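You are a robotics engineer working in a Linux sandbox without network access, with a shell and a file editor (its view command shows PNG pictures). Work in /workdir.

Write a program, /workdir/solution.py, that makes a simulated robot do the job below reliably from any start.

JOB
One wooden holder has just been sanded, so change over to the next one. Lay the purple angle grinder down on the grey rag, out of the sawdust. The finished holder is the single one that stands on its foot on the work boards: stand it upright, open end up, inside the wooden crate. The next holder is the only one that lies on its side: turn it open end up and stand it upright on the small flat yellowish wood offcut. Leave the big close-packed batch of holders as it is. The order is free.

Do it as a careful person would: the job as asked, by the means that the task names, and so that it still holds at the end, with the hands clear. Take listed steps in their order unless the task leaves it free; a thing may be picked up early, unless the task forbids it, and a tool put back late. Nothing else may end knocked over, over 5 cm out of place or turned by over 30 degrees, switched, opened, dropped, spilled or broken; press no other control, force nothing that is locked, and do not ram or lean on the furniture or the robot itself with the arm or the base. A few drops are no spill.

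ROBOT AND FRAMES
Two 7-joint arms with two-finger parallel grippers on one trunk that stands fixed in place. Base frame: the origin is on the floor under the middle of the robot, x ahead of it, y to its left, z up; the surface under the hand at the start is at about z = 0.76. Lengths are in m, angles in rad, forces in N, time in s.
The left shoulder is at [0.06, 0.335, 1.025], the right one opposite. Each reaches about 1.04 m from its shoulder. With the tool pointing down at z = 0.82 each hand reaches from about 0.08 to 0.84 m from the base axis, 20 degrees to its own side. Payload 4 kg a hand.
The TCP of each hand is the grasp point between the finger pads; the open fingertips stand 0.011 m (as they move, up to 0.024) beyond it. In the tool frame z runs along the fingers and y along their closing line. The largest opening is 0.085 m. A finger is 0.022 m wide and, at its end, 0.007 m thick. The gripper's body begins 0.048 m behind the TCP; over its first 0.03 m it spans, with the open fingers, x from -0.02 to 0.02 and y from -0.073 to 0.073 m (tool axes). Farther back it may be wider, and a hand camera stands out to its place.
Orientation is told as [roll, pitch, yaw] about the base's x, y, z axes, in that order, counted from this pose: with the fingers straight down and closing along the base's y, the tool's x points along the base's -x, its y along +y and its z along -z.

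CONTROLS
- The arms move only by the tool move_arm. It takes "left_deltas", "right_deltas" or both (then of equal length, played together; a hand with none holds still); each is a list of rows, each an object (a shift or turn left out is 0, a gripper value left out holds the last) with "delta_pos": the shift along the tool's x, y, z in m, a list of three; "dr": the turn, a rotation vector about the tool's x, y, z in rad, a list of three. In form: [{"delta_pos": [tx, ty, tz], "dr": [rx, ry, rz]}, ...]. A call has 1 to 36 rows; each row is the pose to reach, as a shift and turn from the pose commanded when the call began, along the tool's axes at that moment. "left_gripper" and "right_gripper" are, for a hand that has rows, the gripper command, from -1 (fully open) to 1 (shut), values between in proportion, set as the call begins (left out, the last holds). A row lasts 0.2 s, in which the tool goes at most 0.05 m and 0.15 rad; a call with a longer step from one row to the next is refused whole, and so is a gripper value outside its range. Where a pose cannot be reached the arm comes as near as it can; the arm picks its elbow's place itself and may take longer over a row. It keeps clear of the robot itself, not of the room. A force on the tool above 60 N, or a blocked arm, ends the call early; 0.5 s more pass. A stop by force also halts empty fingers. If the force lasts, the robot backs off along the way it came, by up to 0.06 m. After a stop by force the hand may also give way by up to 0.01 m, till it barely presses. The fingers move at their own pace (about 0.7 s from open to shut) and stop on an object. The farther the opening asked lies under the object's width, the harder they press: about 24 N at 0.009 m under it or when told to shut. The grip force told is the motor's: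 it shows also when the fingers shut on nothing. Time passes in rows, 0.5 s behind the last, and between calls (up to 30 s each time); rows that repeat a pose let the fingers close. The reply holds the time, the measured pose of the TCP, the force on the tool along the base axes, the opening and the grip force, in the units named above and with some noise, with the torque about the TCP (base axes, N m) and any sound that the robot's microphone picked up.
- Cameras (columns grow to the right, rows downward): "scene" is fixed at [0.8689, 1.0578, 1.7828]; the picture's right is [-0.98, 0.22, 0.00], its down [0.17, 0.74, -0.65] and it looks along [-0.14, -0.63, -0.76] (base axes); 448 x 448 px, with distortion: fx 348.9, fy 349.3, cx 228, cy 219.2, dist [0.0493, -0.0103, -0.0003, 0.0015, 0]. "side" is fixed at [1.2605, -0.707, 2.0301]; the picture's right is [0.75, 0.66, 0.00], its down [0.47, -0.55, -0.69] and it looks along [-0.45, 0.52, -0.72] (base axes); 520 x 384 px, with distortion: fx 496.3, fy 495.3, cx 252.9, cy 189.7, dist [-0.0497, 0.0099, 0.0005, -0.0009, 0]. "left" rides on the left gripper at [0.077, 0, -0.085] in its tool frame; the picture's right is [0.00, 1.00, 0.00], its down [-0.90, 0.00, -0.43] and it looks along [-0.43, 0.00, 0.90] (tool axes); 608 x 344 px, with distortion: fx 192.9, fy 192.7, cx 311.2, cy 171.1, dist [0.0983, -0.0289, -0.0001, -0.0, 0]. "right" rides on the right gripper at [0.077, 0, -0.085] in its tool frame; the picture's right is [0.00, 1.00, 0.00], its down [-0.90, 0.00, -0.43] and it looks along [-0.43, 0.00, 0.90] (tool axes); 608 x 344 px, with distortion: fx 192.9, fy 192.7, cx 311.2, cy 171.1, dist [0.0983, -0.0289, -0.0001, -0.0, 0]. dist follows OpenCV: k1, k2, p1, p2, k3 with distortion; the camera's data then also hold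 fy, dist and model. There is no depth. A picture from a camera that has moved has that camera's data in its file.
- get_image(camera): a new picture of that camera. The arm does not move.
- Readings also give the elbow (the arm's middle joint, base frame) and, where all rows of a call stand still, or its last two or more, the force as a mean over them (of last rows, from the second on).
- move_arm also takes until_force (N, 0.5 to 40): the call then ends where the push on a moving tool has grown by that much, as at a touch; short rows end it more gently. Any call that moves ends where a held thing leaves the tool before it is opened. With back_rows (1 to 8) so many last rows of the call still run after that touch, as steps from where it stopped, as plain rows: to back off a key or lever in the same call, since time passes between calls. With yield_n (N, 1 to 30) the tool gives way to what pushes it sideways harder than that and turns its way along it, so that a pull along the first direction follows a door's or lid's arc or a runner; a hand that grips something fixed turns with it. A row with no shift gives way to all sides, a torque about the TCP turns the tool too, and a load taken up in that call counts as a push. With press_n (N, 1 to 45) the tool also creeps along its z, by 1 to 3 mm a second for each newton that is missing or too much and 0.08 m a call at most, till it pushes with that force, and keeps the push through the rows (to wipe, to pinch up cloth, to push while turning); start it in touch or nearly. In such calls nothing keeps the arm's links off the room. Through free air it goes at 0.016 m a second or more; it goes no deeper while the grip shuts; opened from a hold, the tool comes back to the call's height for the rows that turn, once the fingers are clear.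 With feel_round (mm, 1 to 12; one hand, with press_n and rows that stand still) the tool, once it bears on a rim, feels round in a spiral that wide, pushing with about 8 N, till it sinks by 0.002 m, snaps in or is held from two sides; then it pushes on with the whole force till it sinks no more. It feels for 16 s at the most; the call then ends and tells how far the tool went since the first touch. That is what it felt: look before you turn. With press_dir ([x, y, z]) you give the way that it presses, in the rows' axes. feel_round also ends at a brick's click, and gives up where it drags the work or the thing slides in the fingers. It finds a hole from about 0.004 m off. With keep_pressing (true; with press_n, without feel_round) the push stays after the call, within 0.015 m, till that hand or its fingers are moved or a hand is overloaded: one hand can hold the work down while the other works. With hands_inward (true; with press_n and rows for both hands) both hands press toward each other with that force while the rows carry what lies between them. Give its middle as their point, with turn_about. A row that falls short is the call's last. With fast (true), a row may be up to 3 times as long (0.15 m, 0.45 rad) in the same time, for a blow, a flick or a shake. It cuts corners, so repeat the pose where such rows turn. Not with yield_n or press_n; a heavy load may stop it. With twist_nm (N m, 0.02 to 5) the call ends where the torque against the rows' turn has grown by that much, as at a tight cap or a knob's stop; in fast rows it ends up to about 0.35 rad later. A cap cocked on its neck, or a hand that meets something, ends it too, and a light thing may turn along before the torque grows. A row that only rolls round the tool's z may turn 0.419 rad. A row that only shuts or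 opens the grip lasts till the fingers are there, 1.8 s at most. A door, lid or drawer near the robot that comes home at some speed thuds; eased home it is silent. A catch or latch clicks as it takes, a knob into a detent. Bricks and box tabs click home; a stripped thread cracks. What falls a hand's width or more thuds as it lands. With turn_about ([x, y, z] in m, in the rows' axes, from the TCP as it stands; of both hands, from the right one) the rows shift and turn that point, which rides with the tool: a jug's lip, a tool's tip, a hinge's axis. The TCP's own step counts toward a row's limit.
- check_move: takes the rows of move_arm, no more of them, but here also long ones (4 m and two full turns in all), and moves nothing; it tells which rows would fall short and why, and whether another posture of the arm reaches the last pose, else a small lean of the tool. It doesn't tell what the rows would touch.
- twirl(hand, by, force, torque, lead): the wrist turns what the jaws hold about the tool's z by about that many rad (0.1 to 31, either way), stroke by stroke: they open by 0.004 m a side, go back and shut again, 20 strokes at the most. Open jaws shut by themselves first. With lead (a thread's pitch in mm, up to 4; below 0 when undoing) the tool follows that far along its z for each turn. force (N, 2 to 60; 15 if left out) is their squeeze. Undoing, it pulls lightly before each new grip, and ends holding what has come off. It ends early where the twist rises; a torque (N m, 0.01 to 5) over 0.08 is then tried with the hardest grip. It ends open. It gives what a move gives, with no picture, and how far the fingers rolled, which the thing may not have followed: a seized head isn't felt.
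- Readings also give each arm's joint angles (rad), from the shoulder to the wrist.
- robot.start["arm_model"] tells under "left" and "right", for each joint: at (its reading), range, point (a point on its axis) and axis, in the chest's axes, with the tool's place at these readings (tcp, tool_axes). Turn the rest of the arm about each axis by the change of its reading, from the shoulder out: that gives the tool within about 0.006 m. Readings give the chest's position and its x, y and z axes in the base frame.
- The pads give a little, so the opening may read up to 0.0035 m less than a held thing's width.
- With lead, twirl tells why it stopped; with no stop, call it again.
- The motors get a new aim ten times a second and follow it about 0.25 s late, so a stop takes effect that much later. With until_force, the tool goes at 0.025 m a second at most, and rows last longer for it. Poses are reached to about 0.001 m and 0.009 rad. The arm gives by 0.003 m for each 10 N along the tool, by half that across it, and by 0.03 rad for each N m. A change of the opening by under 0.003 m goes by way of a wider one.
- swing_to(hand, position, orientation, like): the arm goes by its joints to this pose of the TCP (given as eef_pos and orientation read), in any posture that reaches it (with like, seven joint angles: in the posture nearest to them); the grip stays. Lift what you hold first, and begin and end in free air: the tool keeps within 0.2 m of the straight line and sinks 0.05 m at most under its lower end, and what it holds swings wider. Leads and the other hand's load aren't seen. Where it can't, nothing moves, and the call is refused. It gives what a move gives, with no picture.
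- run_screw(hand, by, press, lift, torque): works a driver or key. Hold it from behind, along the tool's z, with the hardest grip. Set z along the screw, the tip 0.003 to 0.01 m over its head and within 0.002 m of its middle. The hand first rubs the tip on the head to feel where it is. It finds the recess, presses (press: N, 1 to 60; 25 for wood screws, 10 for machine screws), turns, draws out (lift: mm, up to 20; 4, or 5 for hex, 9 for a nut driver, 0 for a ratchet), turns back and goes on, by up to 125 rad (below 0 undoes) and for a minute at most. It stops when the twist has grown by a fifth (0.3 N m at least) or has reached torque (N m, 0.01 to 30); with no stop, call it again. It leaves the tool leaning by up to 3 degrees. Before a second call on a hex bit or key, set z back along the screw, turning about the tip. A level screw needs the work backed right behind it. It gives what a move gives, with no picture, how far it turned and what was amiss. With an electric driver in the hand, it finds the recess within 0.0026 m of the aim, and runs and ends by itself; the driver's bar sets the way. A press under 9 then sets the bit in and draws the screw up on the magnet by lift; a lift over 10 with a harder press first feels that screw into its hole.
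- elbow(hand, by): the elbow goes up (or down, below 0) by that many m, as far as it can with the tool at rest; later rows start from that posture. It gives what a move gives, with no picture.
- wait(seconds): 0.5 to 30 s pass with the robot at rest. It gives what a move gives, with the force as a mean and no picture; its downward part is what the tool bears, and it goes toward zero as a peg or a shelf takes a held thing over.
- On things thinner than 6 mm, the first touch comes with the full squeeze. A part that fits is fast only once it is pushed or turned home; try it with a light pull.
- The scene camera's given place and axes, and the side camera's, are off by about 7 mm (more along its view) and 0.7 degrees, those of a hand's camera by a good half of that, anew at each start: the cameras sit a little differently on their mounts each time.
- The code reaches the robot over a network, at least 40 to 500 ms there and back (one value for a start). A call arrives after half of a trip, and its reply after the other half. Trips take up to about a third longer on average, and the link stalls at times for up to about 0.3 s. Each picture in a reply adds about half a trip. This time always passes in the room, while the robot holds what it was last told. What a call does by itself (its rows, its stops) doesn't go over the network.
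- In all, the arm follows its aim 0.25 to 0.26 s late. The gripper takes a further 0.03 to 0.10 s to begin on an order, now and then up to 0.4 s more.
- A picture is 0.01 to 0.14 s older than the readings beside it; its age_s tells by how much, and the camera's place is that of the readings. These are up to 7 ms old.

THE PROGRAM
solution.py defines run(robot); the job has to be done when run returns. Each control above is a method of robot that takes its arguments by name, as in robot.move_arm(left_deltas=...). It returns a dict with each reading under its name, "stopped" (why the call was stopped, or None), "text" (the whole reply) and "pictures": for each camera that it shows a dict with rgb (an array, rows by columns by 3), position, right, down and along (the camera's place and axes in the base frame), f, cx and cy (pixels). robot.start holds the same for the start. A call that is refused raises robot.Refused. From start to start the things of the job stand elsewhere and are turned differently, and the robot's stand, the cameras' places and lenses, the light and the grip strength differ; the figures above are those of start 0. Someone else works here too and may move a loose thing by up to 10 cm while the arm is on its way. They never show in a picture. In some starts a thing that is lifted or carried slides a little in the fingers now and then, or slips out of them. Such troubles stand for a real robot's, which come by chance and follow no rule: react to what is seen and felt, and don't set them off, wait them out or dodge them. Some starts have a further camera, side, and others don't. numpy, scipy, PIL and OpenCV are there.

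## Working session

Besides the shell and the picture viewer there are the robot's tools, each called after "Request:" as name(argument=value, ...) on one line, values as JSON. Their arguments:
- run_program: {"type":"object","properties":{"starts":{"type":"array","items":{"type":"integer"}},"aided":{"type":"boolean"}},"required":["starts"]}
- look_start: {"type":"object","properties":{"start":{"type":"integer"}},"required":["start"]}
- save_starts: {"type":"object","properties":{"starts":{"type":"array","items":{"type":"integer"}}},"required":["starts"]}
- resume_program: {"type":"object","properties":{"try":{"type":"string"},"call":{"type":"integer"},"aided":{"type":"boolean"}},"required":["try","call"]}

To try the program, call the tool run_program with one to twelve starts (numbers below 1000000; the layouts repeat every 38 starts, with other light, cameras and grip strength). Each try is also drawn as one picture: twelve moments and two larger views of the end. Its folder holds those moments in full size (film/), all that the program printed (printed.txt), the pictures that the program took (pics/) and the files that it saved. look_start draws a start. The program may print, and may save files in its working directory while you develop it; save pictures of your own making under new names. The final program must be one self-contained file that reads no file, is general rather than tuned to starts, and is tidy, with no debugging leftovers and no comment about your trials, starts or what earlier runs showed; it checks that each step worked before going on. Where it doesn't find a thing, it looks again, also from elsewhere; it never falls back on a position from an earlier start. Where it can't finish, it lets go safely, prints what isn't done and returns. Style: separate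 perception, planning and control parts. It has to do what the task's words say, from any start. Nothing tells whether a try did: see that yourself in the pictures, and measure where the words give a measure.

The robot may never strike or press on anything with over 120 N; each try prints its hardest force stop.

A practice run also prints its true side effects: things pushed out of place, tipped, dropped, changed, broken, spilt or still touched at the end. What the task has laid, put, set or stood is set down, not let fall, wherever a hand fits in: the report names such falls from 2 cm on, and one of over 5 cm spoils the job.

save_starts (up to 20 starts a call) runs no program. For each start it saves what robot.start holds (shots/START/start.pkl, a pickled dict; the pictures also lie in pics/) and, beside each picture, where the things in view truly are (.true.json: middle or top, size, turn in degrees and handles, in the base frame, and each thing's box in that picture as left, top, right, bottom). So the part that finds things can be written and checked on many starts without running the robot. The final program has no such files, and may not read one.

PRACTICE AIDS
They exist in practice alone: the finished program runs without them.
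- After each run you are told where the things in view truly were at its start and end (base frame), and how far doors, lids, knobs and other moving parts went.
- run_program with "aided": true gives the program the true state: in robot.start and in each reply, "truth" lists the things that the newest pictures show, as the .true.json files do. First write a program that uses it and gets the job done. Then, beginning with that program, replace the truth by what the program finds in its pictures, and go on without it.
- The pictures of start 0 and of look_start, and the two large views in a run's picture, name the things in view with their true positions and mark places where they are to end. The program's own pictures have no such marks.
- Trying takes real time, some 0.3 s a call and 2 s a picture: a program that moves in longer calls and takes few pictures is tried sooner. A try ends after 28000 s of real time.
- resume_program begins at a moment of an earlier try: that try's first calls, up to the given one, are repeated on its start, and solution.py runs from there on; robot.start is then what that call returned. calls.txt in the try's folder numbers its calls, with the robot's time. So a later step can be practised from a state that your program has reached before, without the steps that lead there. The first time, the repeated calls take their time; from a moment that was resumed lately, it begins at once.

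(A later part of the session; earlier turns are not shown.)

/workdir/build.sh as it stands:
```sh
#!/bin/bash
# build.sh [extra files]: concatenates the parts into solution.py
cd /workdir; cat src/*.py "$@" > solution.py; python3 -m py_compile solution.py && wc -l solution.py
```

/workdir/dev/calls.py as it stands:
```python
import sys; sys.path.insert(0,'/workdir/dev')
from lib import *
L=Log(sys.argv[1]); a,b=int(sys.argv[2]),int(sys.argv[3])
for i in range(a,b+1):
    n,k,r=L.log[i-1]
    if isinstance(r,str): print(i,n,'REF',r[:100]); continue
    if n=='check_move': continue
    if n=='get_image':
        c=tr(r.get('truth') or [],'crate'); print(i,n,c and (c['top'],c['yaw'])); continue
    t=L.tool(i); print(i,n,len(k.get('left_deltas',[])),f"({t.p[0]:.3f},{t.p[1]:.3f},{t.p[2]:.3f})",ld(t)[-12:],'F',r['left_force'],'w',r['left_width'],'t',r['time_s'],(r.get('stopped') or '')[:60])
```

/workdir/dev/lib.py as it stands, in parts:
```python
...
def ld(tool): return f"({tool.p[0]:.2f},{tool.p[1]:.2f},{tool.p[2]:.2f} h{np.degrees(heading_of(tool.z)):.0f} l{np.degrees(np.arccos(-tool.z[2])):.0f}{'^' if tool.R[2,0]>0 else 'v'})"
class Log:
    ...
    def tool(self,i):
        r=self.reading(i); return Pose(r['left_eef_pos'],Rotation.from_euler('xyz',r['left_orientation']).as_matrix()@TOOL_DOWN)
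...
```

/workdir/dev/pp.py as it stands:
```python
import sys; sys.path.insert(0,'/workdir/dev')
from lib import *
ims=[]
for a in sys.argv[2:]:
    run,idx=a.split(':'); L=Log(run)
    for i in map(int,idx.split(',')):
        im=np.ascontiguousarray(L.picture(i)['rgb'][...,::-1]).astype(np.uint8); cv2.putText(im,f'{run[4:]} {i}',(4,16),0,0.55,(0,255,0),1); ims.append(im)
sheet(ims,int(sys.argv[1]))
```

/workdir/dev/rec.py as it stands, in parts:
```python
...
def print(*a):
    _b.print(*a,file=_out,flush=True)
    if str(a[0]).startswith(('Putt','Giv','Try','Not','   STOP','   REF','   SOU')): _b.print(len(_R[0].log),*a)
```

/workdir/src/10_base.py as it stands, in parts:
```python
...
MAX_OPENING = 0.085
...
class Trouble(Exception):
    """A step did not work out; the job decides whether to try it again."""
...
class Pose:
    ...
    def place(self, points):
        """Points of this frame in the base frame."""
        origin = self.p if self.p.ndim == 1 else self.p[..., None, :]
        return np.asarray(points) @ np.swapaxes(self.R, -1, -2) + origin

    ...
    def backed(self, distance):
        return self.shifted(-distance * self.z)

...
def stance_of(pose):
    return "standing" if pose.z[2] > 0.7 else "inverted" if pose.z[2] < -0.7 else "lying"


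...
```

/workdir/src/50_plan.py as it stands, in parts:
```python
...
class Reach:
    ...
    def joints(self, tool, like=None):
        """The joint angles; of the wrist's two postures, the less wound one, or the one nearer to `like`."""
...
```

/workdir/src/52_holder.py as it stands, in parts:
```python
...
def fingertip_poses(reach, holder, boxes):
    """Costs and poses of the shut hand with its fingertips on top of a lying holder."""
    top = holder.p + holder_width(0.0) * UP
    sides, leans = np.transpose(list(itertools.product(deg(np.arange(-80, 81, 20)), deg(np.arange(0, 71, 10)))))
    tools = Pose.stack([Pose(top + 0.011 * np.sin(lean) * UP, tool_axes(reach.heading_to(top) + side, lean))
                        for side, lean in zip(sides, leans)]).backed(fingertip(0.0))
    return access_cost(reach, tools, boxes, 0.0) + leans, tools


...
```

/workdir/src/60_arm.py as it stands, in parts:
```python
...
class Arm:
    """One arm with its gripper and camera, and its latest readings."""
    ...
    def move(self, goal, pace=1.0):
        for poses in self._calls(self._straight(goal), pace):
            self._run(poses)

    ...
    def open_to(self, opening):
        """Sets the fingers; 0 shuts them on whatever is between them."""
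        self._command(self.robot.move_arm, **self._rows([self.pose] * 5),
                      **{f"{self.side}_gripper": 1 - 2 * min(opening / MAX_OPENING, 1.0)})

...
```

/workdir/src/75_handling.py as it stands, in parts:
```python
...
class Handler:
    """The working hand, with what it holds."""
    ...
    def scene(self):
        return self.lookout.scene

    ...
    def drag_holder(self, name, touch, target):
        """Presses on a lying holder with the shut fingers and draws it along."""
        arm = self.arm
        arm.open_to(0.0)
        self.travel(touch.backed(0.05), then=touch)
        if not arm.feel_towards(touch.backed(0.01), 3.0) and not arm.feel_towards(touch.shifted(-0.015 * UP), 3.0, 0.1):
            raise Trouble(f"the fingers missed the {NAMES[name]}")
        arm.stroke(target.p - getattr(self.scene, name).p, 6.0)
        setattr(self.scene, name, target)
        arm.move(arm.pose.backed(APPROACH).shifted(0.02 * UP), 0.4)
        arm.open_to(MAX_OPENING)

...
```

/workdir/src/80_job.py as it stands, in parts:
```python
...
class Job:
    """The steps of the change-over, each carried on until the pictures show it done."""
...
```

```bash
cd /workdir && cat runs/013_start0/trace.txt | tail -22; python3 dev/calls.py 013_start0 38 50;  python3 dev/calls.py 013_start0 86 102; cat /tmp/plan.txt
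```

```text
  33 see crate 0.50 [0.879 0.651 0.784] err[-4, -2, -10] tilt 0/None
  33 find_rag [0.606 0.189] area 0.037
  33 see finished 0.53 [1.018 0.22  0.843] err[-1, 0, 2] tilt 0/0
  33 see next 0.51 [0.634 0.82  0.816] err[-2, 0, 2] tilt 87/87
  33 see offcut 0.74 [0.505 0.426 0.784] err[-4, -1, -9] tilt 0/0
  33 see grinder 0.70 [ 0.759 -0.038  0.818] err[-5, 0, 2] tilt 10/97
  42 feel_towards False left 1mm (0.625,0.813,0.883 h41 l20^)
  43 feel_towards True left 13mm (0.626,0.814,0.872 h41 l20^)
  59 see next 0.53 [0.57  0.827 0.816] err[-1, 1, 2] tilt 87/87
Try drag 20 (-0.08, 0, 0) went [-0.064  0.007  0.   ] turn 2.0
  68 feel_towards False left 1mm (0.550,0.807,0.878 h44 l50^)
  69 feel_towards True left 13mm (0.553,0.812,0.870 h44 l50^)
  85 see next 0.55 [0.626 0.813 0.816] err[-2, 0, 2] tilt 87/87
Try drag 50 (0.06, -0.02, 0) went [ 0.056 -0.013  0.   ] turn 14.0
  97 feel_towards False left 1mm (0.598,0.802,0.872 h20 l65^)
  98 feel_towards True left 15mm (0.601,0.803,0.867 h20 l65^)
 114 see next 0.53 [0.633 0.821 0.816] err[-2, 1, 2] tilt 87/87
Try drag 65 (-0.06, -0.04, 0) went [0.007 0.007 0.   ] turn 2.0
 124 feel_towards False left 2mm (0.632,0.803,0.883 h80 l30^)
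 125 feel_towards True left 13mm (0.631,0.806,0.872 h80 l30^)
 143 see next 0.54 [0.636 0.886 0.816] err[-1, 1, 2] tilt 87/87
Try drag 30 (0, 0.07, 0) went [0.003 0.065 0.   ] turn 14.0
38 move_arm 13 (0.599,0.790,0.979) 98 h40 l20^) F [0.4, 0.6, -0.4] w 0.0 t 104.6 
40 move_arm 5 (0.615,0.804,0.922) 92 h40 l20^) F [-0.4, -1.2, 0.4] w 0.0 t 106.9 
42 move_arm 9 (0.625,0.813,0.883) 88 h41 l20^) F [0.4, 0.3, -0.3] w 0.0 t 109.9 
43 move_arm 10 (0.626,0.814,0.872) 87 h41 l20^) F [0.1, 0.8, 0.9] w 0.0 t 112.1 stopped in row 7 (left hand): the force on the tool changed 
44 move_arm 16 (0.550,0.812,0.873) 87 h39 l20^) F [1.7, -2.1, 6.6] w 0.0 t 116.2 
45 move_arm 12 (0.524,0.795,0.972) 97 h40 l20^) F [0.7, 0.7, -0.7] w 0.0 t 119.5 
46 move_arm 5 (0.524,0.795,0.972) 97 h40 l20^) F [0.0, 0.0, 0.0] w 0.0851 t 122.1 
48 move_arm 6 (0.458,0.726,1.033) 03 h44 l15^) F [0.5, 0.3, -0.5] w 0.0851 t 124.7 
49 get_image ([0.883, 0.653, 0.794], 83.0)
86 move_arm 5 (0.462,0.869,0.994) 9 h-20 l30^) F [0.2, 0.2, -0.6] w 0.0 t 216.2 
88 move_arm 5 (0.433,0.879,1.047) 5 h-20 l30^) F [-0.1, -0.1, -0.2] w 0.0 t 218.5 
90 move_arm 14 (0.344,1.033,0.983) 98 h76 l41^) F [-0.1, 0.9, 0.3] w 0.0 t 222.4 
92 move_arm 14 (0.511,0.771,1.009) 01 h21 l65^) F [-0.1, 0.1, -0.7] w 0.0 t 226.4 
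93 elbow 0 (0.512,0.772,1.009) 01 h20 l65^) F [-0.5, 0.5, -0.1] w 0.0 t 231.0 
95 move_arm 7 (0.563,0.791,0.891) 89 h21 l65^) F [-0.4, 0.2, 0.2] w 0.0 t 234.3 
97 move_arm 9 (0.598,0.802,0.872) 87 h20 l65^) F [0.1, 0.8, -0.1] w 0.0 t 237.3 
98 move_arm 9 (0.601,0.803,0.867) 87 h20 l65^) F [0.6, 0.5, 0.3] w 0.0 t 239.2 stopped in row 5 (left hand): the force on the tool changed 
99 move_arm 15 (0.540,0.763,0.849) 85 h20 l65^) F [-0.2, 0.6, 0.0] w 0.0 t 243.2 
100 move_arm 11 (0.464,0.735,0.907) 91 h20 l65^) F [-0.6, 0.4, 0.2] w 0.0 t 246.9 
101 move_arm 5 (0.464,0.735,0.907) 91 h20 l65^) F [-0.6, -0.7, 0.5] w 0.0851 t 249.4 
0 | pull 0.00 1s | f rest (1.01,0.23,0.88 h-29 l60^) s0 | f place (0.89,0.26,0.88 h-45 l40^) s0 | n rest (0.64,0.80,0.81 h106 l23^) s4 | n place (0.51,0.77,0.81 h-75 l7v) s0 | g (0.73,-0.04,0.82 h-4 l15^)>[ 0.566 -0.012] -4 | g (0.60,-0.01,0.82 h-4 l20^)>[0.606 0.184] -44 12s
4 | pull 0.18 4s | f place (0.86,0.19,0.88 h38 l35^) s0 | n slide (0.69,0.84,0.82 h91 l44^) s14 | n rest (0.63,0.80,0.82 h110 l33^) s0 | n place (0.43,0.85,0.81 h-75 l7v) s0 | g (0.78,0.02,0.82 h-4 l20^)>[0.574 0.013] -4 | g (0.60,0.01,0.82 h-4 l20^)>[0.656 0.234] -64 17s
5 | pull 0.00 3s | f place (0.90,0.29,0.88 h40 l45^) s0 | n slide (0.64,0.82,0.83 h85 l14^) s6 | n rest (0.58,0.84,0.81 h110 l13^) s0 | n place (0.44,0.87,0.83 h-30 l17^) s0 | g (0.73,-0.03,0.82 h-4 l15^)>[ 0.566 -0.011] -4 | g (0.60,-0.01,0.82 h-4 l20^)>[0.606 0.174] -54 21s
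22 | pull 0.00 1s | f place (0.93,0.23,0.88 h-32 l40^) s0 | n slide (0.69,0.82,0.83 h67 l18^) s12 | n rest (0.62,0.77,0.81 h110 l13^) s0 | n place (0.59,0.64,0.81 h-150 l7v) s0 | g (0.78,-0.04,0.82 h-4 l20^)>[ 0.534 -0.038] -4 | g (0.56,-0.04,0.82 h-4 l15^)>[0.646 0.184] -64 14s
```

```bash
cd /workdir && sed -i 's/deg(np.arange(0, 71, 10)))))/deg(np.arange(0, 56, 9)))))/' src/52_holder.py && sed -i 's/getattr(self.scene, name).p, 6.0)/getattr(self.scene, name).p, 10.0)/' src/75_handling.py && cat > dev/chaos.py <<'EOF'

# ---- dev: forced drops while carrying a holder
_CH=dict(left=4,hand=None,rng=None)
_hinit=Handler.__init__
def _hi(self,*a):
    _hinit(self,*a); _CH['hand']=self; _CH['rng']=np.random.default_rng(int(abs(self.arm.joints.sum())*1e5)+SEED)
Handler.__init__=_hi
_arun=Arm._run
def _crun(self,poses,**m):
    h=_CH['hand']
    if h and h.held in ('finished','next') and self is h.arm and _CH['left'] and np.linalg.norm(poses[-1].p-self.pose.p)>0.05 and _CH['rng'].random()<0.3:
        _CH['left']-=1; n=_CH['rng'].integers(2,len(poses)+1)
        _arun(self,poses[:n]); p=self.pose@h.in_hand
        print('Try CHAOS drop at',p.p.round(3),stance_of(p))
        self.open_to(MAX_OPENING)
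        if p.p[2]-h.scene.ground<0.12: self.move(self.pose.backed(0.07))
        self.open_to(0.0); raise Trouble('chaos')
    _arun(self,poses,**m)
Arm._run=_crun
Job.grinder_on_rag=lambda self:True
SEED=1
EOF
./build.sh dev/rec.py dev/chaos.py
```

```text
2475 solution.py
```

Request:
run_program(starts=[4,9,0], aided=true)

```text
start 4: the program ran to its end; ended at 999 s after 558 calls; force stops 0; side effects: rag was pushed out of place; picture: runs/014_start4/film.png
truly, at the start (base frame, m): angle grinder middle [0.814, 0.013, 0.816], turned -4.0 degrees; grey rag middle [0.65, 0.239, 0.795]; rough wooden holder middle [0.859, 0.193, 0.841], turned -52.0 degrees; crate top [1.042, 0.579, 0.794], turned 105.0 degrees; rough wooden holder middle [0.685, 0.87, 0.814], turned -160.0 degrees; wood offcut middle [0.45, 0.657, 0.793], turned -62.0 degrees; sanded wooden holder middle [0.506, -0.485, 0.819], turned 0.0 degrees; sanded wooden holder middle [0.503, -0.404, 0.819], turned 91.0 degrees; sanded wooden holder middle [0.579, -0.411, 0.819], turned -180.0 degrees; sanded wooden holder middle [0.583, -0.487, 0.819], turned -90.0 degrees; sanded wooden holder middle [0.434, -0.476, 0.819], turned 0.0 degrees; sanded wooden holder middle [0.431, -0.39, 0.819], turned -89.0 degrees; sanded wooden holder middle [0.511, -0.563, 0.819], turned -91.0 degrees; sanded wooden holder middle [0.503, -0.324, 0.819], turned 179.0 degrees; sanded wooden holder middle [0.438, -0.557, 0.819], turned -90.0 degrees; sanded wooden holder middle [0.59, -0.57, 0.819], turned 180.0 degrees
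truly, at the end (base frame, m): angle grinder middle [0.814, 0.012, 0.816], turned -4.0 degrees; grey rag middle [0.516, 0.398, 0.789]; rough wooden holder middle [1.031, 0.574, 0.853], turned -167.0 degrees; crate top [1.041, 0.578, 0.794], turned 104.0 degrees; rough wooden holder middle [0.449, 0.652, 0.863], turned -177.0 degrees; wood offcut middle [0.45, 0.657, 0.793], turned -62.0 degrees; sanded wooden holder middle [0.434, -0.476, 0.819], turned 0.0 degrees; sanded wooden holder middle [0.506, -0.485, 0.819], turned 0.0 degrees; sanded wooden holder middle [0.431, -0.39, 0.819], turned -89.0 degrees; sanded wooden holder middle [0.503, -0.404, 0.819], turned 91.0 degrees; sanded wooden holder middle [0.438, -0.557, 0.819], turned -90.0 degrees; sanded wooden holder middle [0.511, -0.563, 0.819], turned -91.0 degrees; sanded wooden holder middle [0.583, -0.487, 0.819], turned -90.0 degrees; sanded wooden holder middle [0.579, -0.411, 0.819], turned -180.0 degrees; sanded wooden holder middle [0.503, -0.324, 0.819], turned 179.0 degrees; sanded wooden holder middle [0.435, -0.634, 0.819], turned 89.0 degrees
truly, parts that move: sanding pad turns from 0 (shut) to 360 (open) degrees: -0 at the start, -0.1 to -0 on the way, -0.1 at the end; grinder switch slides from 0 (shut) to 12 (open) mm: -0 at the start, -0 to -0 on the way, -0 at the end; speed dial turns from 0 (shut) to 180 (open) degrees: 90 at the start, 90 to 90 on the way, 90 at the end
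64 Trying again for the finished holder in the crate: the finished holder is no longer where it was.
101 Try CHAOS drop at [0.84  0.189 1.081] standing
102    SOUND 102 heard thud
103 Trying again for the finished holder in the crate: chaos.
162 Try CHAOS drop at [0.787 0.19  1.012] lying
163    SOUND 163 heard thud
164 Trying again for the finished holder in the crate: chaos.
389 Try CHAOS drop at [0.464 0.457 0.971] lying
390    SOUND 390 heard thud
391 Trying again for the next holder on the offcut: chaos.
433 Try CHAOS drop at [0.531 0.481 0.89 ] lying
436 Trying again for the next holder on the offcut: chaos.
478 Trying again for the next holder on the offcut: the holder cannot be put there as it is held.

start 9: the program ran to its end; ended at 1130 s after 584 calls; force stops 0; side effects: none; picture: runs/014_start9/film.png
truly, at the start (base frame, m): angle grinder middle [0.764, -0.038, 0.816], turned -4.0 degrees; grey rag middle [0.6, 0.189, 0.795]; rough wooden holder middle [0.846, 0.156, 0.841], turned 164.0 degrees; crate top [0.987, 0.458, 0.794], turned 76.0 degrees; rough wooden holder middle [0.635, 0.82, 0.814], turned -160.0 degrees; wood offcut middle [0.476, 0.426, 0.793], turned 122.0 degrees; sanded wooden holder middle [0.381, -0.44, 0.819], turned -89.0 degrees; sanded wooden holder middle [0.453, -0.454, 0.819], turned 91.0 degrees; sanded wooden holder middle [0.384, -0.526, 0.819], turned 0.0 degrees; sanded wooden holder middle [0.453, -0.374, 0.819], turned 179.0 degrees; sanded wooden holder middle [0.456, -0.535, 0.819], turned 0.0 degrees; sanded wooden holder middle [0.529, -0.461, 0.819], turned -180.0 degrees; sanded wooden holder middle [0.388, -0.607, 0.819], turned -90.0 degrees; sanded wooden holder middle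 [0.533, -0.537, 0.819], turned -90.0 degrees; sanded wooden holder middle [0.461, -0.613, 0.819], turned -91.0 degrees; sanded wooden holder middle [0.605, -0.452, 0.819], turned -90.0 degrees
truly, at the end (base frame, m): angle grinder middle [0.764, -0.038, 0.816], turned -4.0 degrees; grey rag middle [0.586, 0.182, 0.792]; rough wooden holder middle [1.005, 0.454, 0.853], turned -62.0 degrees; crate top [0.987, 0.458, 0.794], turned 75.0 degrees; rough wooden holder middle [0.477, 0.428, 0.863], turned 54.0 degrees; wood offcut middle [0.476, 0.426, 0.793], turned 122.0 degrees; sanded wooden holder middle [0.453, -0.454, 0.819], turned 91.0 degrees; sanded wooden holder middle [0.381, -0.44, 0.819], turned -89.0 degrees; sanded wooden holder middle [0.456, -0.535, 0.819], turned 0.0 degrees; sanded wooden holder middle [0.529, -0.461, 0.819], turned -180.0 degrees; sanded wooden holder middle [0.453, -0.374, 0.819], turned 179.0 degrees; sanded wooden holder middle [0.384, -0.526, 0.819], turned 0.0 degrees; sanded wooden holder middle [0.533, -0.537, 0.819], turned -90.0 degrees; sanded wooden holder middle [0.461, -0.613, 0.819], turned -91.0 degrees; sanded wooden holder middle [0.605, -0.452, 0.819], turned -90.0 degrees; sanded wooden holder middle [0.388, -0.607, 0.819], turned -90.0 degrees
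truly, parts that move: sanding pad turns from 0 (shut) to 360 (open) degrees: -0 at the start, -0 to -0 on the way, -0 at the end; grinder switch slides from 0 (shut) to 12 (open) mm: -0 at the start, -0 to -0 on the way, -0 at the end; speed dial turns from 0 (shut) to 180 (open) degrees: 90 at the start, 90 to 90 on the way, 90 at the end; spindle lock button slides from 0 (shut) to 4 (open) mm: -0 at the start, -0 to -0 on the way, -0 at the end
78 Trying again for the finished holder in the crate: the fingers missed the finished holder.
107 Try CHAOS drop at [0.903 0.095 0.962] standing
108    SOUND 108 heard thud
109 Trying again for the finished holder in the crate: chaos.
219 Try CHAOS drop at [0.843 0.278 1.065] lying
220    SOUND 220 heard thud
221 Trying again for the finished holder in the crate: chaos.
292 Try CHAOS drop at [0.466 0.176 0.831] lying
295 Trying again for the finished holder in the crate: chaos.
340 Try CHAOS drop at [0.617 0.399 1.03 ] standing
341    SOUND 341 heard thud
342 Trying again for the finished holder in the crate: chaos.
462 Trying again for the next holder on the offcut: the holder has slid to the ends of the fingers.

start 0: the program ran to its end; ended at 716 s after 359 calls; force stops 0; side effects: none; picture: runs/014_start0/film.png
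truly, at the start (base frame, m): angle grinder middle [0.764, -0.038, 0.816], turned -4.0 degrees; grey rag middle [0.6, 0.189, 0.795]; rough wooden holder middle [1.019, 0.22, 0.841], turned -29.0 degrees; crate top [0.883, 0.653, 0.794], turned 83.0 degrees; rough wooden holder middle [0.635, 0.82, 0.814], turned -160.0 degrees; wood offcut middle [0.509, 0.427, 0.793], turned -111.0 degrees; sanded wooden holder middle [0.381, -0.44, 0.819], turned -89.0 degrees; sanded wooden holder middle [0.453, -0.454, 0.819], turned 91.0 degrees; sanded wooden holder middle [0.453, -0.374, 0.819], turned 179.0 degrees; sanded wooden holder middle [0.384, -0.526, 0.819], turned 0.0 degrees; sanded wooden holder middle [0.456, -0.535, 0.819], turned 0.0 degrees; sanded wooden holder middle [0.529, -0.461, 0.819], turned -180.0 degrees; sanded wooden holder middle [0.388, -0.607, 0.819], turned -90.0 degrees; sanded wooden holder middle [0.533, -0.537, 0.819], turned -90.0 degrees; sanded wooden holder middle [0.461, -0.613, 0.819], turned -91.0 degrees; sanded wooden holder middle [0.605, -0.452, 0.819], turned -90.0 degrees
truly, at the end (base frame, m): angle grinder middle [0.764, -0.038, 0.816], turned -4.0 degrees; grey rag middle [0.6, 0.189, 0.795]; rough wooden holder middle [0.917, 0.609, 0.853], turned -162.0 degrees; crate top [0.883, 0.653, 0.794], turned 83.0 degrees; rough wooden holder middle [0.506, 0.425, 0.863], turned 159.0 degrees; wood offcut middle [0.509, 0.427, 0.793], turned -111.0 degrees; sanded wooden holder middle [0.453, -0.454, 0.819], turned 91.0 degrees; sanded wooden holder middle [0.381, -0.44, 0.819], turned -89.0 degrees; sanded wooden holder middle [0.456, -0.535, 0.819], turned 0.0 degrees; sanded wooden holder middle [0.529, -0.461, 0.819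], turned -180.0 degrees; sanded wooden holder middle [0.453, -0.374, 0.819], turned 179.0 degrees; sanded wooden holder middle [0.384, -0.526, 0.819], turned 0.0 degrees; sanded wooden holder middle [0.533, -0.537, 0.819], turned -90.0 degrees; sanded wooden holder middle [0.461, -0.613, 0.819], turned -91.0 degrees; sanded wooden holder middle [0.605, -0.452, 0.819], turned -90.0 degrees; sanded wooden holder middle [0.388, -0.607, 0.819], turned -90.0 degrees
truly, parts that move: sanding pad turns from 0 (shut) to 360 (open) degrees: -0 at the start, -0 to -0 on the way, -0 at the end; grinder switch slides from 0 (shut) to 12 (open) mm: -0 at the start, -0 to -0 on the way, -0 at the end; speed dial turns from 0 (shut) to 180 (open) degrees: 90 at the start, 90 to 90 on the way, 90 at the end; spindle lock button slides from 0 (shut) to 4 (open) mm: -0 at the start, -0 to -0 on the way, -0 at the end
43 Trying again for the finished holder in the crate: the finished holder is no longer where it was.
105 Try CHAOS drop at [0.908 0.179 1.006] standing
106    SOUND 106 heard thud
107 Trying again for the finished holder in the crate: chaos.
147 Try CHAOS drop at [0.934 0.222 1.065] lying
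148    SOUND 148 heard thud
149 Trying again for the finished holder in the crate: chaos.
181 Try CHAOS drop at [0.908 0.259 0.828] lying
183 Try CHAOS drop at [0.883 0.271 0.863] lying
186 Trying again for the finished holder in the crate: chaos.
```

```bash
cd /workdir; cat runs/014_start4/trace.txt | sed -n 8,200p
```

```text
  32 see grinder 0.66 [0.809 0.01  0.818] err[-5, -3, 2] tilt 10/97
  32 plan_crate_pull [-0.174 -0.046  0.   ]
  39 track 0.41 d[1, 0, 0] err[-4, -3, -10] tilt 0/None
  40 feel_towards False left 1mm (0.969,0.557,0.975 h14 l50^)
  41 feel_towards True left 9mm (0.949,0.553,0.977 h14 l50^)
  60 see crate 0.54 [0.87  0.531 0.784] err[-3, -2, -10] tilt 0/None
  60 plan_holder (0.858,0.192,0.885 h38 l35^) skew 0 -> [0.89  0.535 0.855] place
  64 track 0.13 d[3, 3, 0] err[-56, 52, 2] tilt 0/0
Trying again for the finished holder in the crate: the finished holder is no longer where it was.
  69 track 0.59 d[0, 0, 0] err[-2, -2, -10] tilt 0/None
  82 see finished 0.58 [0.918 0.142 0.843] err[0, -2, 2] tilt 0/0
  82 plan_holder (0.918,0.141,0.885 h-49 l45^) skew 8 -> [0.895 0.516 0.855] place
  91 track 0.53 d[-1, 1, 0] err[-1, -1, 2] tilt 0/0
  93 feel_towards False left 0mm (0.917,0.142,0.885 h-49 l45^)
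  94 grasp 0.0708
  97 find 0.49 d[0, 0, 1] 0deg err[-4, 5, 2] tilt 0/0
Try CHAOS drop at [0.84  0.189 1.081] standing
   SOUND 102 heard thud
Trying again for the finished holder in the crate: chaos.
 109 track 0.57 d[0, 0, 0] err[-2, -2, -10] tilt 0/None
 120 see finished 0.48 [0.782 0.16  0.816] err[0, -3, 1] tilt 87/86
 120 plan_holder (0.760,0.131,0.827 h52 l32^) skew 0 -> [0.819 0.175 0.816] slide
 126 track 0.46 d[0, 0, 0] err[0, -3, 1] tilt 87/86
 128 feel_towards False left 1mm (0.760,0.130,0.828 h53 l32^)
 129 grasp 0.0692
 132 feel_towards True left 15mm (0.796,0.146,0.828 h53 l32^)
 148 see finished 0.54 [0.818 0.176 0.816] err[-1, -2, 1] tilt 87/87
 148 plan_holder (0.797,0.147,0.827 h49 l32^) skew 4 -> [0.584 0.532 0.816] rest
 154 track 0.44 d[0, 0, 0] err[-1, -2, 1] tilt 87/87
 156 feel_towards False left 1mm (0.797,0.146,0.827 h49 l32^)
 157 grasp 0.0688
 160 find 0.51 d[0, -1, 0] 1deg err[-1, -4, 1] tilt 86/86
Try CHAOS drop at [0.787 0.19  1.012] lying
   SOUND 163 heard thud
Trying again for the finished holder in the crate: chaos.
 166 track 0.36 d[0, -1, 0] err[-2, -3, -10] tilt 0/None
 167 see finished 0.53 [0.737 0.167 0.816] err[-2, -1, 1] tilt 87/87
 167 plan_holder (0.737,0.167,0.816 h22 l7^) skew 0 -> [0.555 0.405 0.816] slide
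 173 track 0.50 d[0, -1, 0] err[-2, -2, 1] tilt 87/87
 175 feel_towards False left 1mm (0.738,0.165,0.816 h20 l7^)
 176 grasp 0.0698
 179 feel_towards True left 19mm (0.555,0.405,0.823 h20 l7^)
 195 see finished 0.58 [0.559 0.403 0.816] err[1, -2, -1] tilt 87/86
 195 plan_holder (0.559,0.403,0.816 h22 l7^) skew 0 -> [0.488 0.404 0.816] rest
 203 track 0.54 d[-2, -1, 0] err[-1, -4, -1] tilt 87/86
 205 feel_towards False left 2mm (0.557,0.400,0.814 h22 l7^)
 206 grasp 0.0729
 209 find 0.47 d[-2, -1, -8] 3deg err[-6, -3, -1] tilt 84/87
 219 find 0.43 d[0, 1, 3] 1deg err[-1, -5, 1] tilt 89/90
 221 feel_towards True left 25mm (0.488,0.406,0.830 h75 l9^)
 224 track 0.38 d[3, -4, 0] err[0, -7, -7] tilt 87/92
 224 plan_holder (0.482,0.359,0.818 h77 l47v) skew 0 -> [0.895 0.515 0.855] place
 241 track 0.34 d[-2, 9, 0] err[-1, 2, -7] tilt 87/92
 243 feel_towards False left 1mm (0.479,0.368,0.817 h76 l47v)
 244 grasp 0.0691
 247 find 0.41 d[0, 0, 0] 0deg err[0, -2, -7] tilt 87/91
 253 find 0.35 d[7, 2, 5] 8deg err[14, 4, 7] tilt 8/3
 254 track 0.55 d[0, 1, 0] err[-3, -2, -10] tilt 0/None
 260 find 0.37 d[0, 0, 0] 0deg err[14, 4, 5] tilt 0/12
 262 feel_towards True left 26mm (0.888,0.534,0.902 h14 l32^)
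 265 track 0.28 d[-8, -5, 0] err[18, 3, 2] tilt 0/0
 275 track 0.45 d[10, 2, 0] err[7, 0, -10] tilt 0/None
 276 feel_towards False left 1mm (0.687,0.482,0.976 h14 l35^)
 277 feel_towards True left 10mm (0.706,0.487,0.977 h14 l35^)
 299 see crate 0.55 [1.037 0.576 0.784] err[-4, -2, -10] tilt 0/None
 299 plan_holder (0.694,0.843,0.824 h91 l44^) skew 14 -> [0.585 0.882 0.816] slide
 309 track 0.46 d[0, 0, 0] err[-1, -1, 2] tilt 87/87
 311 feel_towards False left 1mm (0.694,0.841,0.823 h91 l44^)
 312 grasp 0.0629
 315 feel_towards True left 15mm (0.595,0.855,0.826 h91 l44^)
 334 see next 0.58 [0.591 0.886 0.816] err[0, -1, 2] tilt 87/87
 334 plan_holder (0.593,0.861,0.826 h96 l23^) skew 0 -> [0.424 0.852 0.816] rest
 340 track 0.49 d[1, 1, 0] err[1, 0, 2] tilt 87/87
 342 feel_towards False left 1mm (0.595,0.862,0.826 h97 l23^)
 343 grasp 0.0633
 346 find 0.56 d[0, -1, -2] 2deg err[0, -1, 0] tilt 89/87
 354 find 0.52 d[0, 0, 1] 0deg err[0, -1, 1] tilt 87/85
 356 feel_towards True left 17mm (0.425,0.827,0.826 h90 l24^)
 359 track 0.47 d[2, 1, 0] err[1, 0, 2] tilt 87/87
 359 plan_holder (0.426,0.853,0.816 h-90 l7v) skew 0 -> [0.448 0.652 0.865] place
 368 track 0.47 d[0, 0, 0] err[1, 0, 2] tilt 87/87
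 370 feel_towards False left 1mm (0.426,0.854,0.815 h-90 l7v)
 371 grasp 0.0695
 374 find 0.57 d[0, -2, -1] 0deg err[0, -2, 1] tilt 88/87
 386 find 0.54 d[0, 1, 0] 0deg err[1, -1, 1] tilt 55/55
 387 track 0.71 d[1, -1, 0] err[-1, -6, -9] tilt 0/0
Try CHAOS drop at [0.464 0.457 0.971] lying
   SOUND 390 heard thud
Trying again for the next holder on the offcut: chaos.
 400 track 0.78 d[-1, 2, 0] err[-1, -4, -9] tilt 0/0
 416 see next 0.44 [0.449 0.487 0.816] err[-2, 0, -3] tilt 87/88
 416 plan_holder (0.449,0.487,0.816 h-98 l7v) skew 0 -> [0.449 0.653 0.865] place
 425 track 0.38 d[0, -3, 0] err[-2, -2, -3] tilt 87/88
 427 feel_towards False left 1mm (0.449,0.484,0.815 h-97 l7v)
 428 grasp 0.0725
 431 find 0.38 d[0, 1, -4] 1deg err[0, -2, 1] tilt 88/88
Try CHAOS drop at [0.531 0.481 0.89 ] lying
Trying again for the next holder on the offcut: chaos.
 445 track 0.78 d[0, 0, 0] err[-1, -4, -9] tilt 0/0
 462 see next 0.49 [0.527 0.505 0.816] err[0, 2, -3] tilt 87/92
 462 plan_holder (0.527,0.505,0.816 h-98 l7v) skew 0 -> [0.449 0.653 0.865] place
 472 track 0.29 d[1, 0, 0] err[1, 1, -3] tilt 87/92
 474 feel_towards False left 1mm (0.528,0.505,0.816 h-101 l7v)
 475 grasp 0.0735
 478 find 0.40 d[0, -3, -2] 5deg err[0, -1, 0] tilt 92/92
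Trying again for the next holder on the offcut: the holder cannot be put there as it is held.
 479 feel_towards True left 39mm (0.528,0.505,0.823 h-99 l7v)
 489 track 0.77 d[0, -1, 0] err[-1, -5, -9] tilt 0/0
 504 see next 0.59 [0.526 0.502 0.82 ] err[-1, -1, 0] tilt 94/93
 504 plan_holder (0.526,0.502,0.820 h-100 l14v) skew 0 -> [0.449 0.652 0.865] place
 514 track 0.55 d[1, 0, 0] err[0, -1, 0] tilt 94/93
 516 feel_towards False left 1mm (0.526,0.502,0.820 h-100 l14v)
 517 grasp 0.0705
 520 find 0.48 d[0, -1, -4] 0deg err[-1, -2, 1] tilt 93/92
 524 find 0.42 d[0, 0, 0] 0deg err[0, -3, 0] tilt 55/54
 525 track 0.71 d[0, 0, 0] err[-1, -6, -9] tilt 0/0
 536 find 0.34 d[0, 0, 2] 1deg err[0, -2, 0] tilt 1/1
 538 feel_towards True left 16mm (0.450,0.646,0.861 h95 l79^)
 541 track 0.44 d[1, -1, 0] err[1, -2, 2] tilt 0/0
 549 track 0.49 d[-1, 0, 0] err[1, -2, 2] tilt 0/0
 555 track 0.57 d[-9, -2, 0] err[-1, -3, 2] tilt 0/0
```

```bash
cd /workdir && cat runs/014_start9/trace.txt | sed -n 8,200p | grep -v "feel_towards False"
```

```text
  35 see grinder 0.70 [ 0.76  -0.038  0.818] err[-5, 0, 2] tilt 0/97
  35 plan_crate_pull [-0.078  0.02   0.   ]
  44 track 0.37 d[2, -1, 0] err[-2, -2, -10] tilt 0/None
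  46 feel_towards True left 15mm (0.885,0.481,0.978 h12 l35^)
  68 see crate 0.51 [0.916 0.472 0.784] err[-3, 0, -10] tilt 0/None
  68 plan_holder (0.845,0.156,0.885 h-15 l35^) skew 0 -> [0.924 0.428 0.855] place
  75 track 0.53 d[0, 0, 0] err[-1, 0, 2] tilt 0/0
Trying again for the finished holder in the crate: the fingers missed the finished holder.
  84 track 0.54 d[1, -1, 0] err[-2, -1, -10] tilt 0/None
  93 see finished 0.54 [0.918 0.091 0.843] err[0, -1, 2] tilt 0/0
  93 plan_holder (0.918,0.091,0.885 h-12 l40^) skew 0 -> [0.93  0.447 0.855] place
  99 track 0.49 d[-1, 0, 0] err[-1, -1, 2] tilt 0/0
 102 grasp 0.0692
 105 find 0.53 d[0, 0, 1] 0deg err[-1, 1, 3] tilt 1/0
Try CHAOS drop at [0.903 0.095 0.962] standing
   SOUND 108 heard thud
Trying again for the finished holder in the crate: chaos.
 115 track 0.54 d[0, 0, 0] err[-2, -1, -10] tilt 0/None
 163 see finished 0.46 [1.011 0.07  0.816] err[-1, -1, 2] tilt 87/87
 163 plan_holder (0.963,0.081,0.821 h-30 l54^) skew 14 -> [1.023 0.086 0.816] slide
 173 track 0.43 d[-1, 2, 0] err[-2, 1, 2] tilt 87/87
 176 grasp 0.061
 179 feel_towards True left 15mm (0.976,0.097,0.822 h-29 l54^)
 200 see finished 0.47 [1.023 0.074 0.816] err[-1, -1, 2] tilt 87/87
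 200 plan_holder (0.978,0.094,0.821 h-23 l53^) skew 0 -> [0.488 0.692 0.816] rest
 209 track 0.40 d[-1, 1, 0] err[-2, 0, 2] tilt 87/87
 212 grasp 0.0604
 215 find 0.54 d[0, 0, 0] 0deg err[-2, 1, 2] tilt 88/87
Try CHAOS drop at [0.843 0.278 1.065] lying
   SOUND 220 heard thud
Trying again for the finished holder in the crate: chaos.
 231 track 0.48 d[0, 1, 0] err[-3, 0, -10] tilt 0/None
 281 see finished 0.46 [0.565 0.136 0.816] err[0, -3, -4] tilt 87/89
 281 plan_holder (0.565,0.136,0.816 h-159 l3v) skew 0 -> [0.454 0.182 0.816] slide
 287 track 0.32 d[-4, -2, 0] err[-4, -5, -4] tilt 87/89
 290 grasp 0.0723
Try CHAOS drop at [0.466 0.176 0.831] lying
Trying again for the finished holder in the crate: chaos.
 303 track 0.53 d[0, -2, 0] err[-2, -1, -10] tilt 0/None
 318 see finished 0.51 [0.47  0.176 0.816] err[-2, -1, -1] tilt 87/90
 318 plan_holder (0.431,0.161,0.818 h21 l47v) skew 0 -> [0.93  0.446 0.855] place
 328 track 0.45 d[3, 4, 0] err[1, 2, -1] tilt 87/90
 331 grasp 0.0753
 334 find 0.53 d[1, 0, -1] 1deg err[-2, -1, 0] tilt 85/89
Try CHAOS drop at [0.617 0.399 1.03 ] standing
   SOUND 341 heard thud
Trying again for the finished holder in the crate: chaos.
 344 track 0.44 d[-9, -9, 0] err[-11, -11, -10] tilt 0/None
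 363 see finished 0.47 [0.523 0.502 0.816] err[-2, 1, 2] tilt 87/87
 363 plan_holder (0.506,0.540,0.818 h-67 l47v) skew 0 -> [0.927 0.456 0.855] place
 377 track 0.50 d[2, 2, 0] err[1, 3, 2] tilt 87/87
 380 grasp 0.069
 383 find 0.48 d[1, -3, 0] 0deg err[1, -1, 1] tilt 87/87
 393 find 0.42 d[1, 0, 10] 1deg err[0, -1, 9] tilt 1/1
 394 track 0.51 d[8, 10, 0] err[-3, -1, -10] tilt 0/None
 400 find 0.40 d[0, 0, 1] 0deg err[0, 0, 10] tilt 0/2
 402 feel_towards True left 27mm (0.933,0.465,0.899 h27 l41^)
 405 track 0.54 d[1, 0, 0] err[-1, -2, 2] tilt 0/0
 416 track 0.41 d[0, -1, 0] err[-3, -1, -10] tilt 0/None
 418 feel_towards True left 16mm (0.752,0.509,0.975 h2 l25^)
   CHECK 429 row 10 (row 10: joint 1 at its end (1 is at the shoulder); short by 0.007 m and 0.052 rad; another posture of the arm reac
 432 swing (0.835,0.330,1.180 h48 l60^)
 446 see crate 0.52 [0.984 0.458 0.784] err[-3, 0, -10] tilt 0/None
 446 plan_holder (0.643,0.795,0.825 h110 l33^) skew 0 -> [0.584 0.692 0.816] rest
 456 track 0.45 d[2, 1, 0] err[1, 1, 2] tilt 87/87
 459 grasp 0.0631
 462 find 0.52 d[1, -3, -29] 6deg err[1, -2, 1] tilt 93/87
Trying again for the next holder on the offcut: the holder has slid to the ends of the fingers.
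 463 feel_towards True left 70mm (0.644,0.796,0.853 h110 l33^)
 473 track 0.76 d[2, 0, 0] err[2, 2, -9] tilt 0/0
 484 see next 0.53 [0.635 0.819 0.816] err[-1, 0, 2] tilt 87/87
 484 plan_holder (0.644,0.794,0.825 h110 l33^) skew 0 -> [0.52  0.756 0.816] rest
 490 track 0.44 d[1, 1, 0] err[1, 1, 2] tilt 87/87
 493 grasp 0.0632
 496 find 0.52 d[0, 0, 0] 1deg err[0, 1, 2] tilt 86/87
 501 find 0.53 d[0, -1, -1] 3deg err[0, 0, 2] tilt 91/88
 503 feel_towards True left 19mm (0.527,0.732,0.826 h105 l36^)
 506 track 0.46 d[1, 1, 0] err[1, 0, 2] tilt 87/87
 506 plan_holder (0.521,0.757,0.816 h-75 l7v) skew 0 -> [0.478 0.428 0.865] place
 515 track 0.45 d[0, 1, 0] err[1, 1, 2] tilt 87/87
 518 grasp 0.0692
 521 find 0.54 d[0, -1, -1] 0deg err[1, 0, 0] tilt 87/87
 528 find 0.41 d[-1, 0, -2] 1deg err[-1, 1, -1] tilt 55/55
 529 track 0.69 d[-2, 1, 0] err[-1, 3, -9] tilt 0/0
 541 find 0.28 d[10, -9, 7] 6deg err[7, -6, 0] tilt 7/1
 549 find 0.23 d[-4, -8, 8] 1deg err[-1, 0, -2] tilt 1/7
 558 find 0.34 d[1, 0, 8] 9deg err[-1, 1, 1] tilt 9/8
 560 feel_towards True left 17mm (0.469,0.433,0.845 h-36 l80^)
 563 track 0.44 d[-2, 1, 0] err[-3, 1, 2] tilt 0/0
 572 track 0.43 d[3, -3, 0] err[0, -1, 2] tilt 0/0
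 580 track 0.53 d[-1, 0, 0] err[-1, -1, 2] tilt 0/0
```

```bash
cd /workdir && python3 dev/pp.py 2 014_start9:519,528,541,549,558,563; cat > dev/paths.py <<'EOF'
import sys; sys.path.insert(0,'/workdir/dev')
from lib import *
for run in sys.argv[1:]:
    L=Log(run); seg=[]; prev=None
    for i,(n,k,r) in enumerate(L.log,1):
        if not isinstance(r,dict) or 'left_eef_pos' not in r or n=='check_move': continue
        t=L.tool(i); held=0.045<r['left_width']<0.08
        if held:
            if n=='move_arm' and prev is not None:
                P=[prev.p]+[prev.place([d['delta_pos']])[0] for d in k['left_deltas']]
                seg.append((i,t,np.linalg.norm(np.diff(P,axis=0),axis=1).sum() if not r.get('stopped') else np.linalg.norm(t.p-prev.p),r['time_s'],r['left_joint angles']))
        elif seg:
            print(run,seg[0][0],f'len {sum(s[2] for s in seg):.2f} t {seg[-1][3]-seg[0][3]:.0f}',' '.join(ld(s[1]) for s in seg if s[2]>0.06)); seg=[]
        prev=t
EOF
python3 dev/paths.py 012_start2 012_start4 014_start9 | cut -c1-420
```

```text
012_start2 79 len 0.87 t 29 (0.76,0.23,1.06 h-32 l40^) (0.80,0.58,1.18 h18 l40^) (0.90,0.60,0.93 h18 l39^)
012_start2 137 len 0.21 t 10 (0.58,0.67,0.86 h90 l33^)
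012_start2 158 len 0.56 t 31 (0.45,0.60,0.95 h105 l25^) (0.46,0.58,1.00 h105 l25^) (0.42,0.71,0.98 h105 l80^) (0.40,0.77,0.90 h105 l81^)
012_start2 193 len 0.21 t 6 (0.53,-0.01,0.82 h-3 l15^)
012_start2 238 len 0.34 t 17 (0.58,-0.02,0.89 h-1 l15^) (0.62,0.17,0.90 h50 l15^) (0.63,0.17,0.83 h49 l15^)
012_start4 78 len 0.90 t 21 (0.80,0.21,1.11 h37 l35^) (0.72,0.50,1.18 h13 l35^) (0.89,0.54,1.02 h14 l35^) (0.89,0.54,0.93 h14 l34^)
012_start4 298 len 0.13 t 7 (0.59,0.86,0.85 h78 l26^)
012_start4 330 len 0.24 t 12 (0.42,0.83,0.86 h90 l23^)
012_start4 350 len 1.42 t 48 (0.43,0.86,0.90 h-91 l7v) (0.49,0.67,0.91 h75 l10^) (0.55,0.48,0.91 h74 l25^) (0.71,0.29,0.91 h-4 l41^) (0.68,0.51,0.91 h49 l63^) (0.46,0.59,0.93 h95 l80^) (0.45,0.65,0.89 h96 l80^)
012_start4 396 len 0.25 t 8 (0.53,0.01,0.82 h-6 l19^)
012_start4 441 len 0.37 t 17 (0.59,0.00,0.89 h-4 l20^) (0.66,0.21,0.89 h47 l20^) (0.66,0.21,0.82 h48 l20^)
014_start9 102 len 0.12 t 5 (0.90,0.10,1.01 h-11 l40^)
014_start9 176 len 0.05 t 6 
014_start9 212 len 0.51 t 11 (0.96,0.10,1.07 h-23 l53^) (0.80,0.30,1.07 h-30 l53^)
014_start9 290 len 0.12 t 4 (0.47,0.18,0.83 h-156 l3v)
014_start9 331 len 0.45 t 11 (0.51,0.27,0.99 h20 l36v) (0.61,0.37,1.06 h6 l32^)
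014_start9 380 len 0.87 t 38 (0.49,0.58,0.89 h-66 l47v) (0.61,0.52,1.04 h-50 l30v) (0.73,0.45,1.18 h-19 l40^) (0.93,0.46,1.02 h26 l41^) (0.93,0.46,0.92 h26 l41^)
014_start9 459 len 0.03 t 8 
014_start9 493 len 0.20 t 12 (0.53,0.73,0.86 h105 l32^)
014_start9 518 len 1.96 t 80 (0.46,0.68,0.88 h-5 l14^) (0.40,0.61,0.91 h-21 l25^) (0.48,0.77,0.88 h27 l50^) (0.47,0.43,0.94 h-43 l79^) (0.62,0.47,0.90 h10 l76^) (0.47,0.41,0.89 h62 l73^) (0.62,0.45,0.89 h13 l72^) (0.47,0.44,0.89 h-36 l71^)
```

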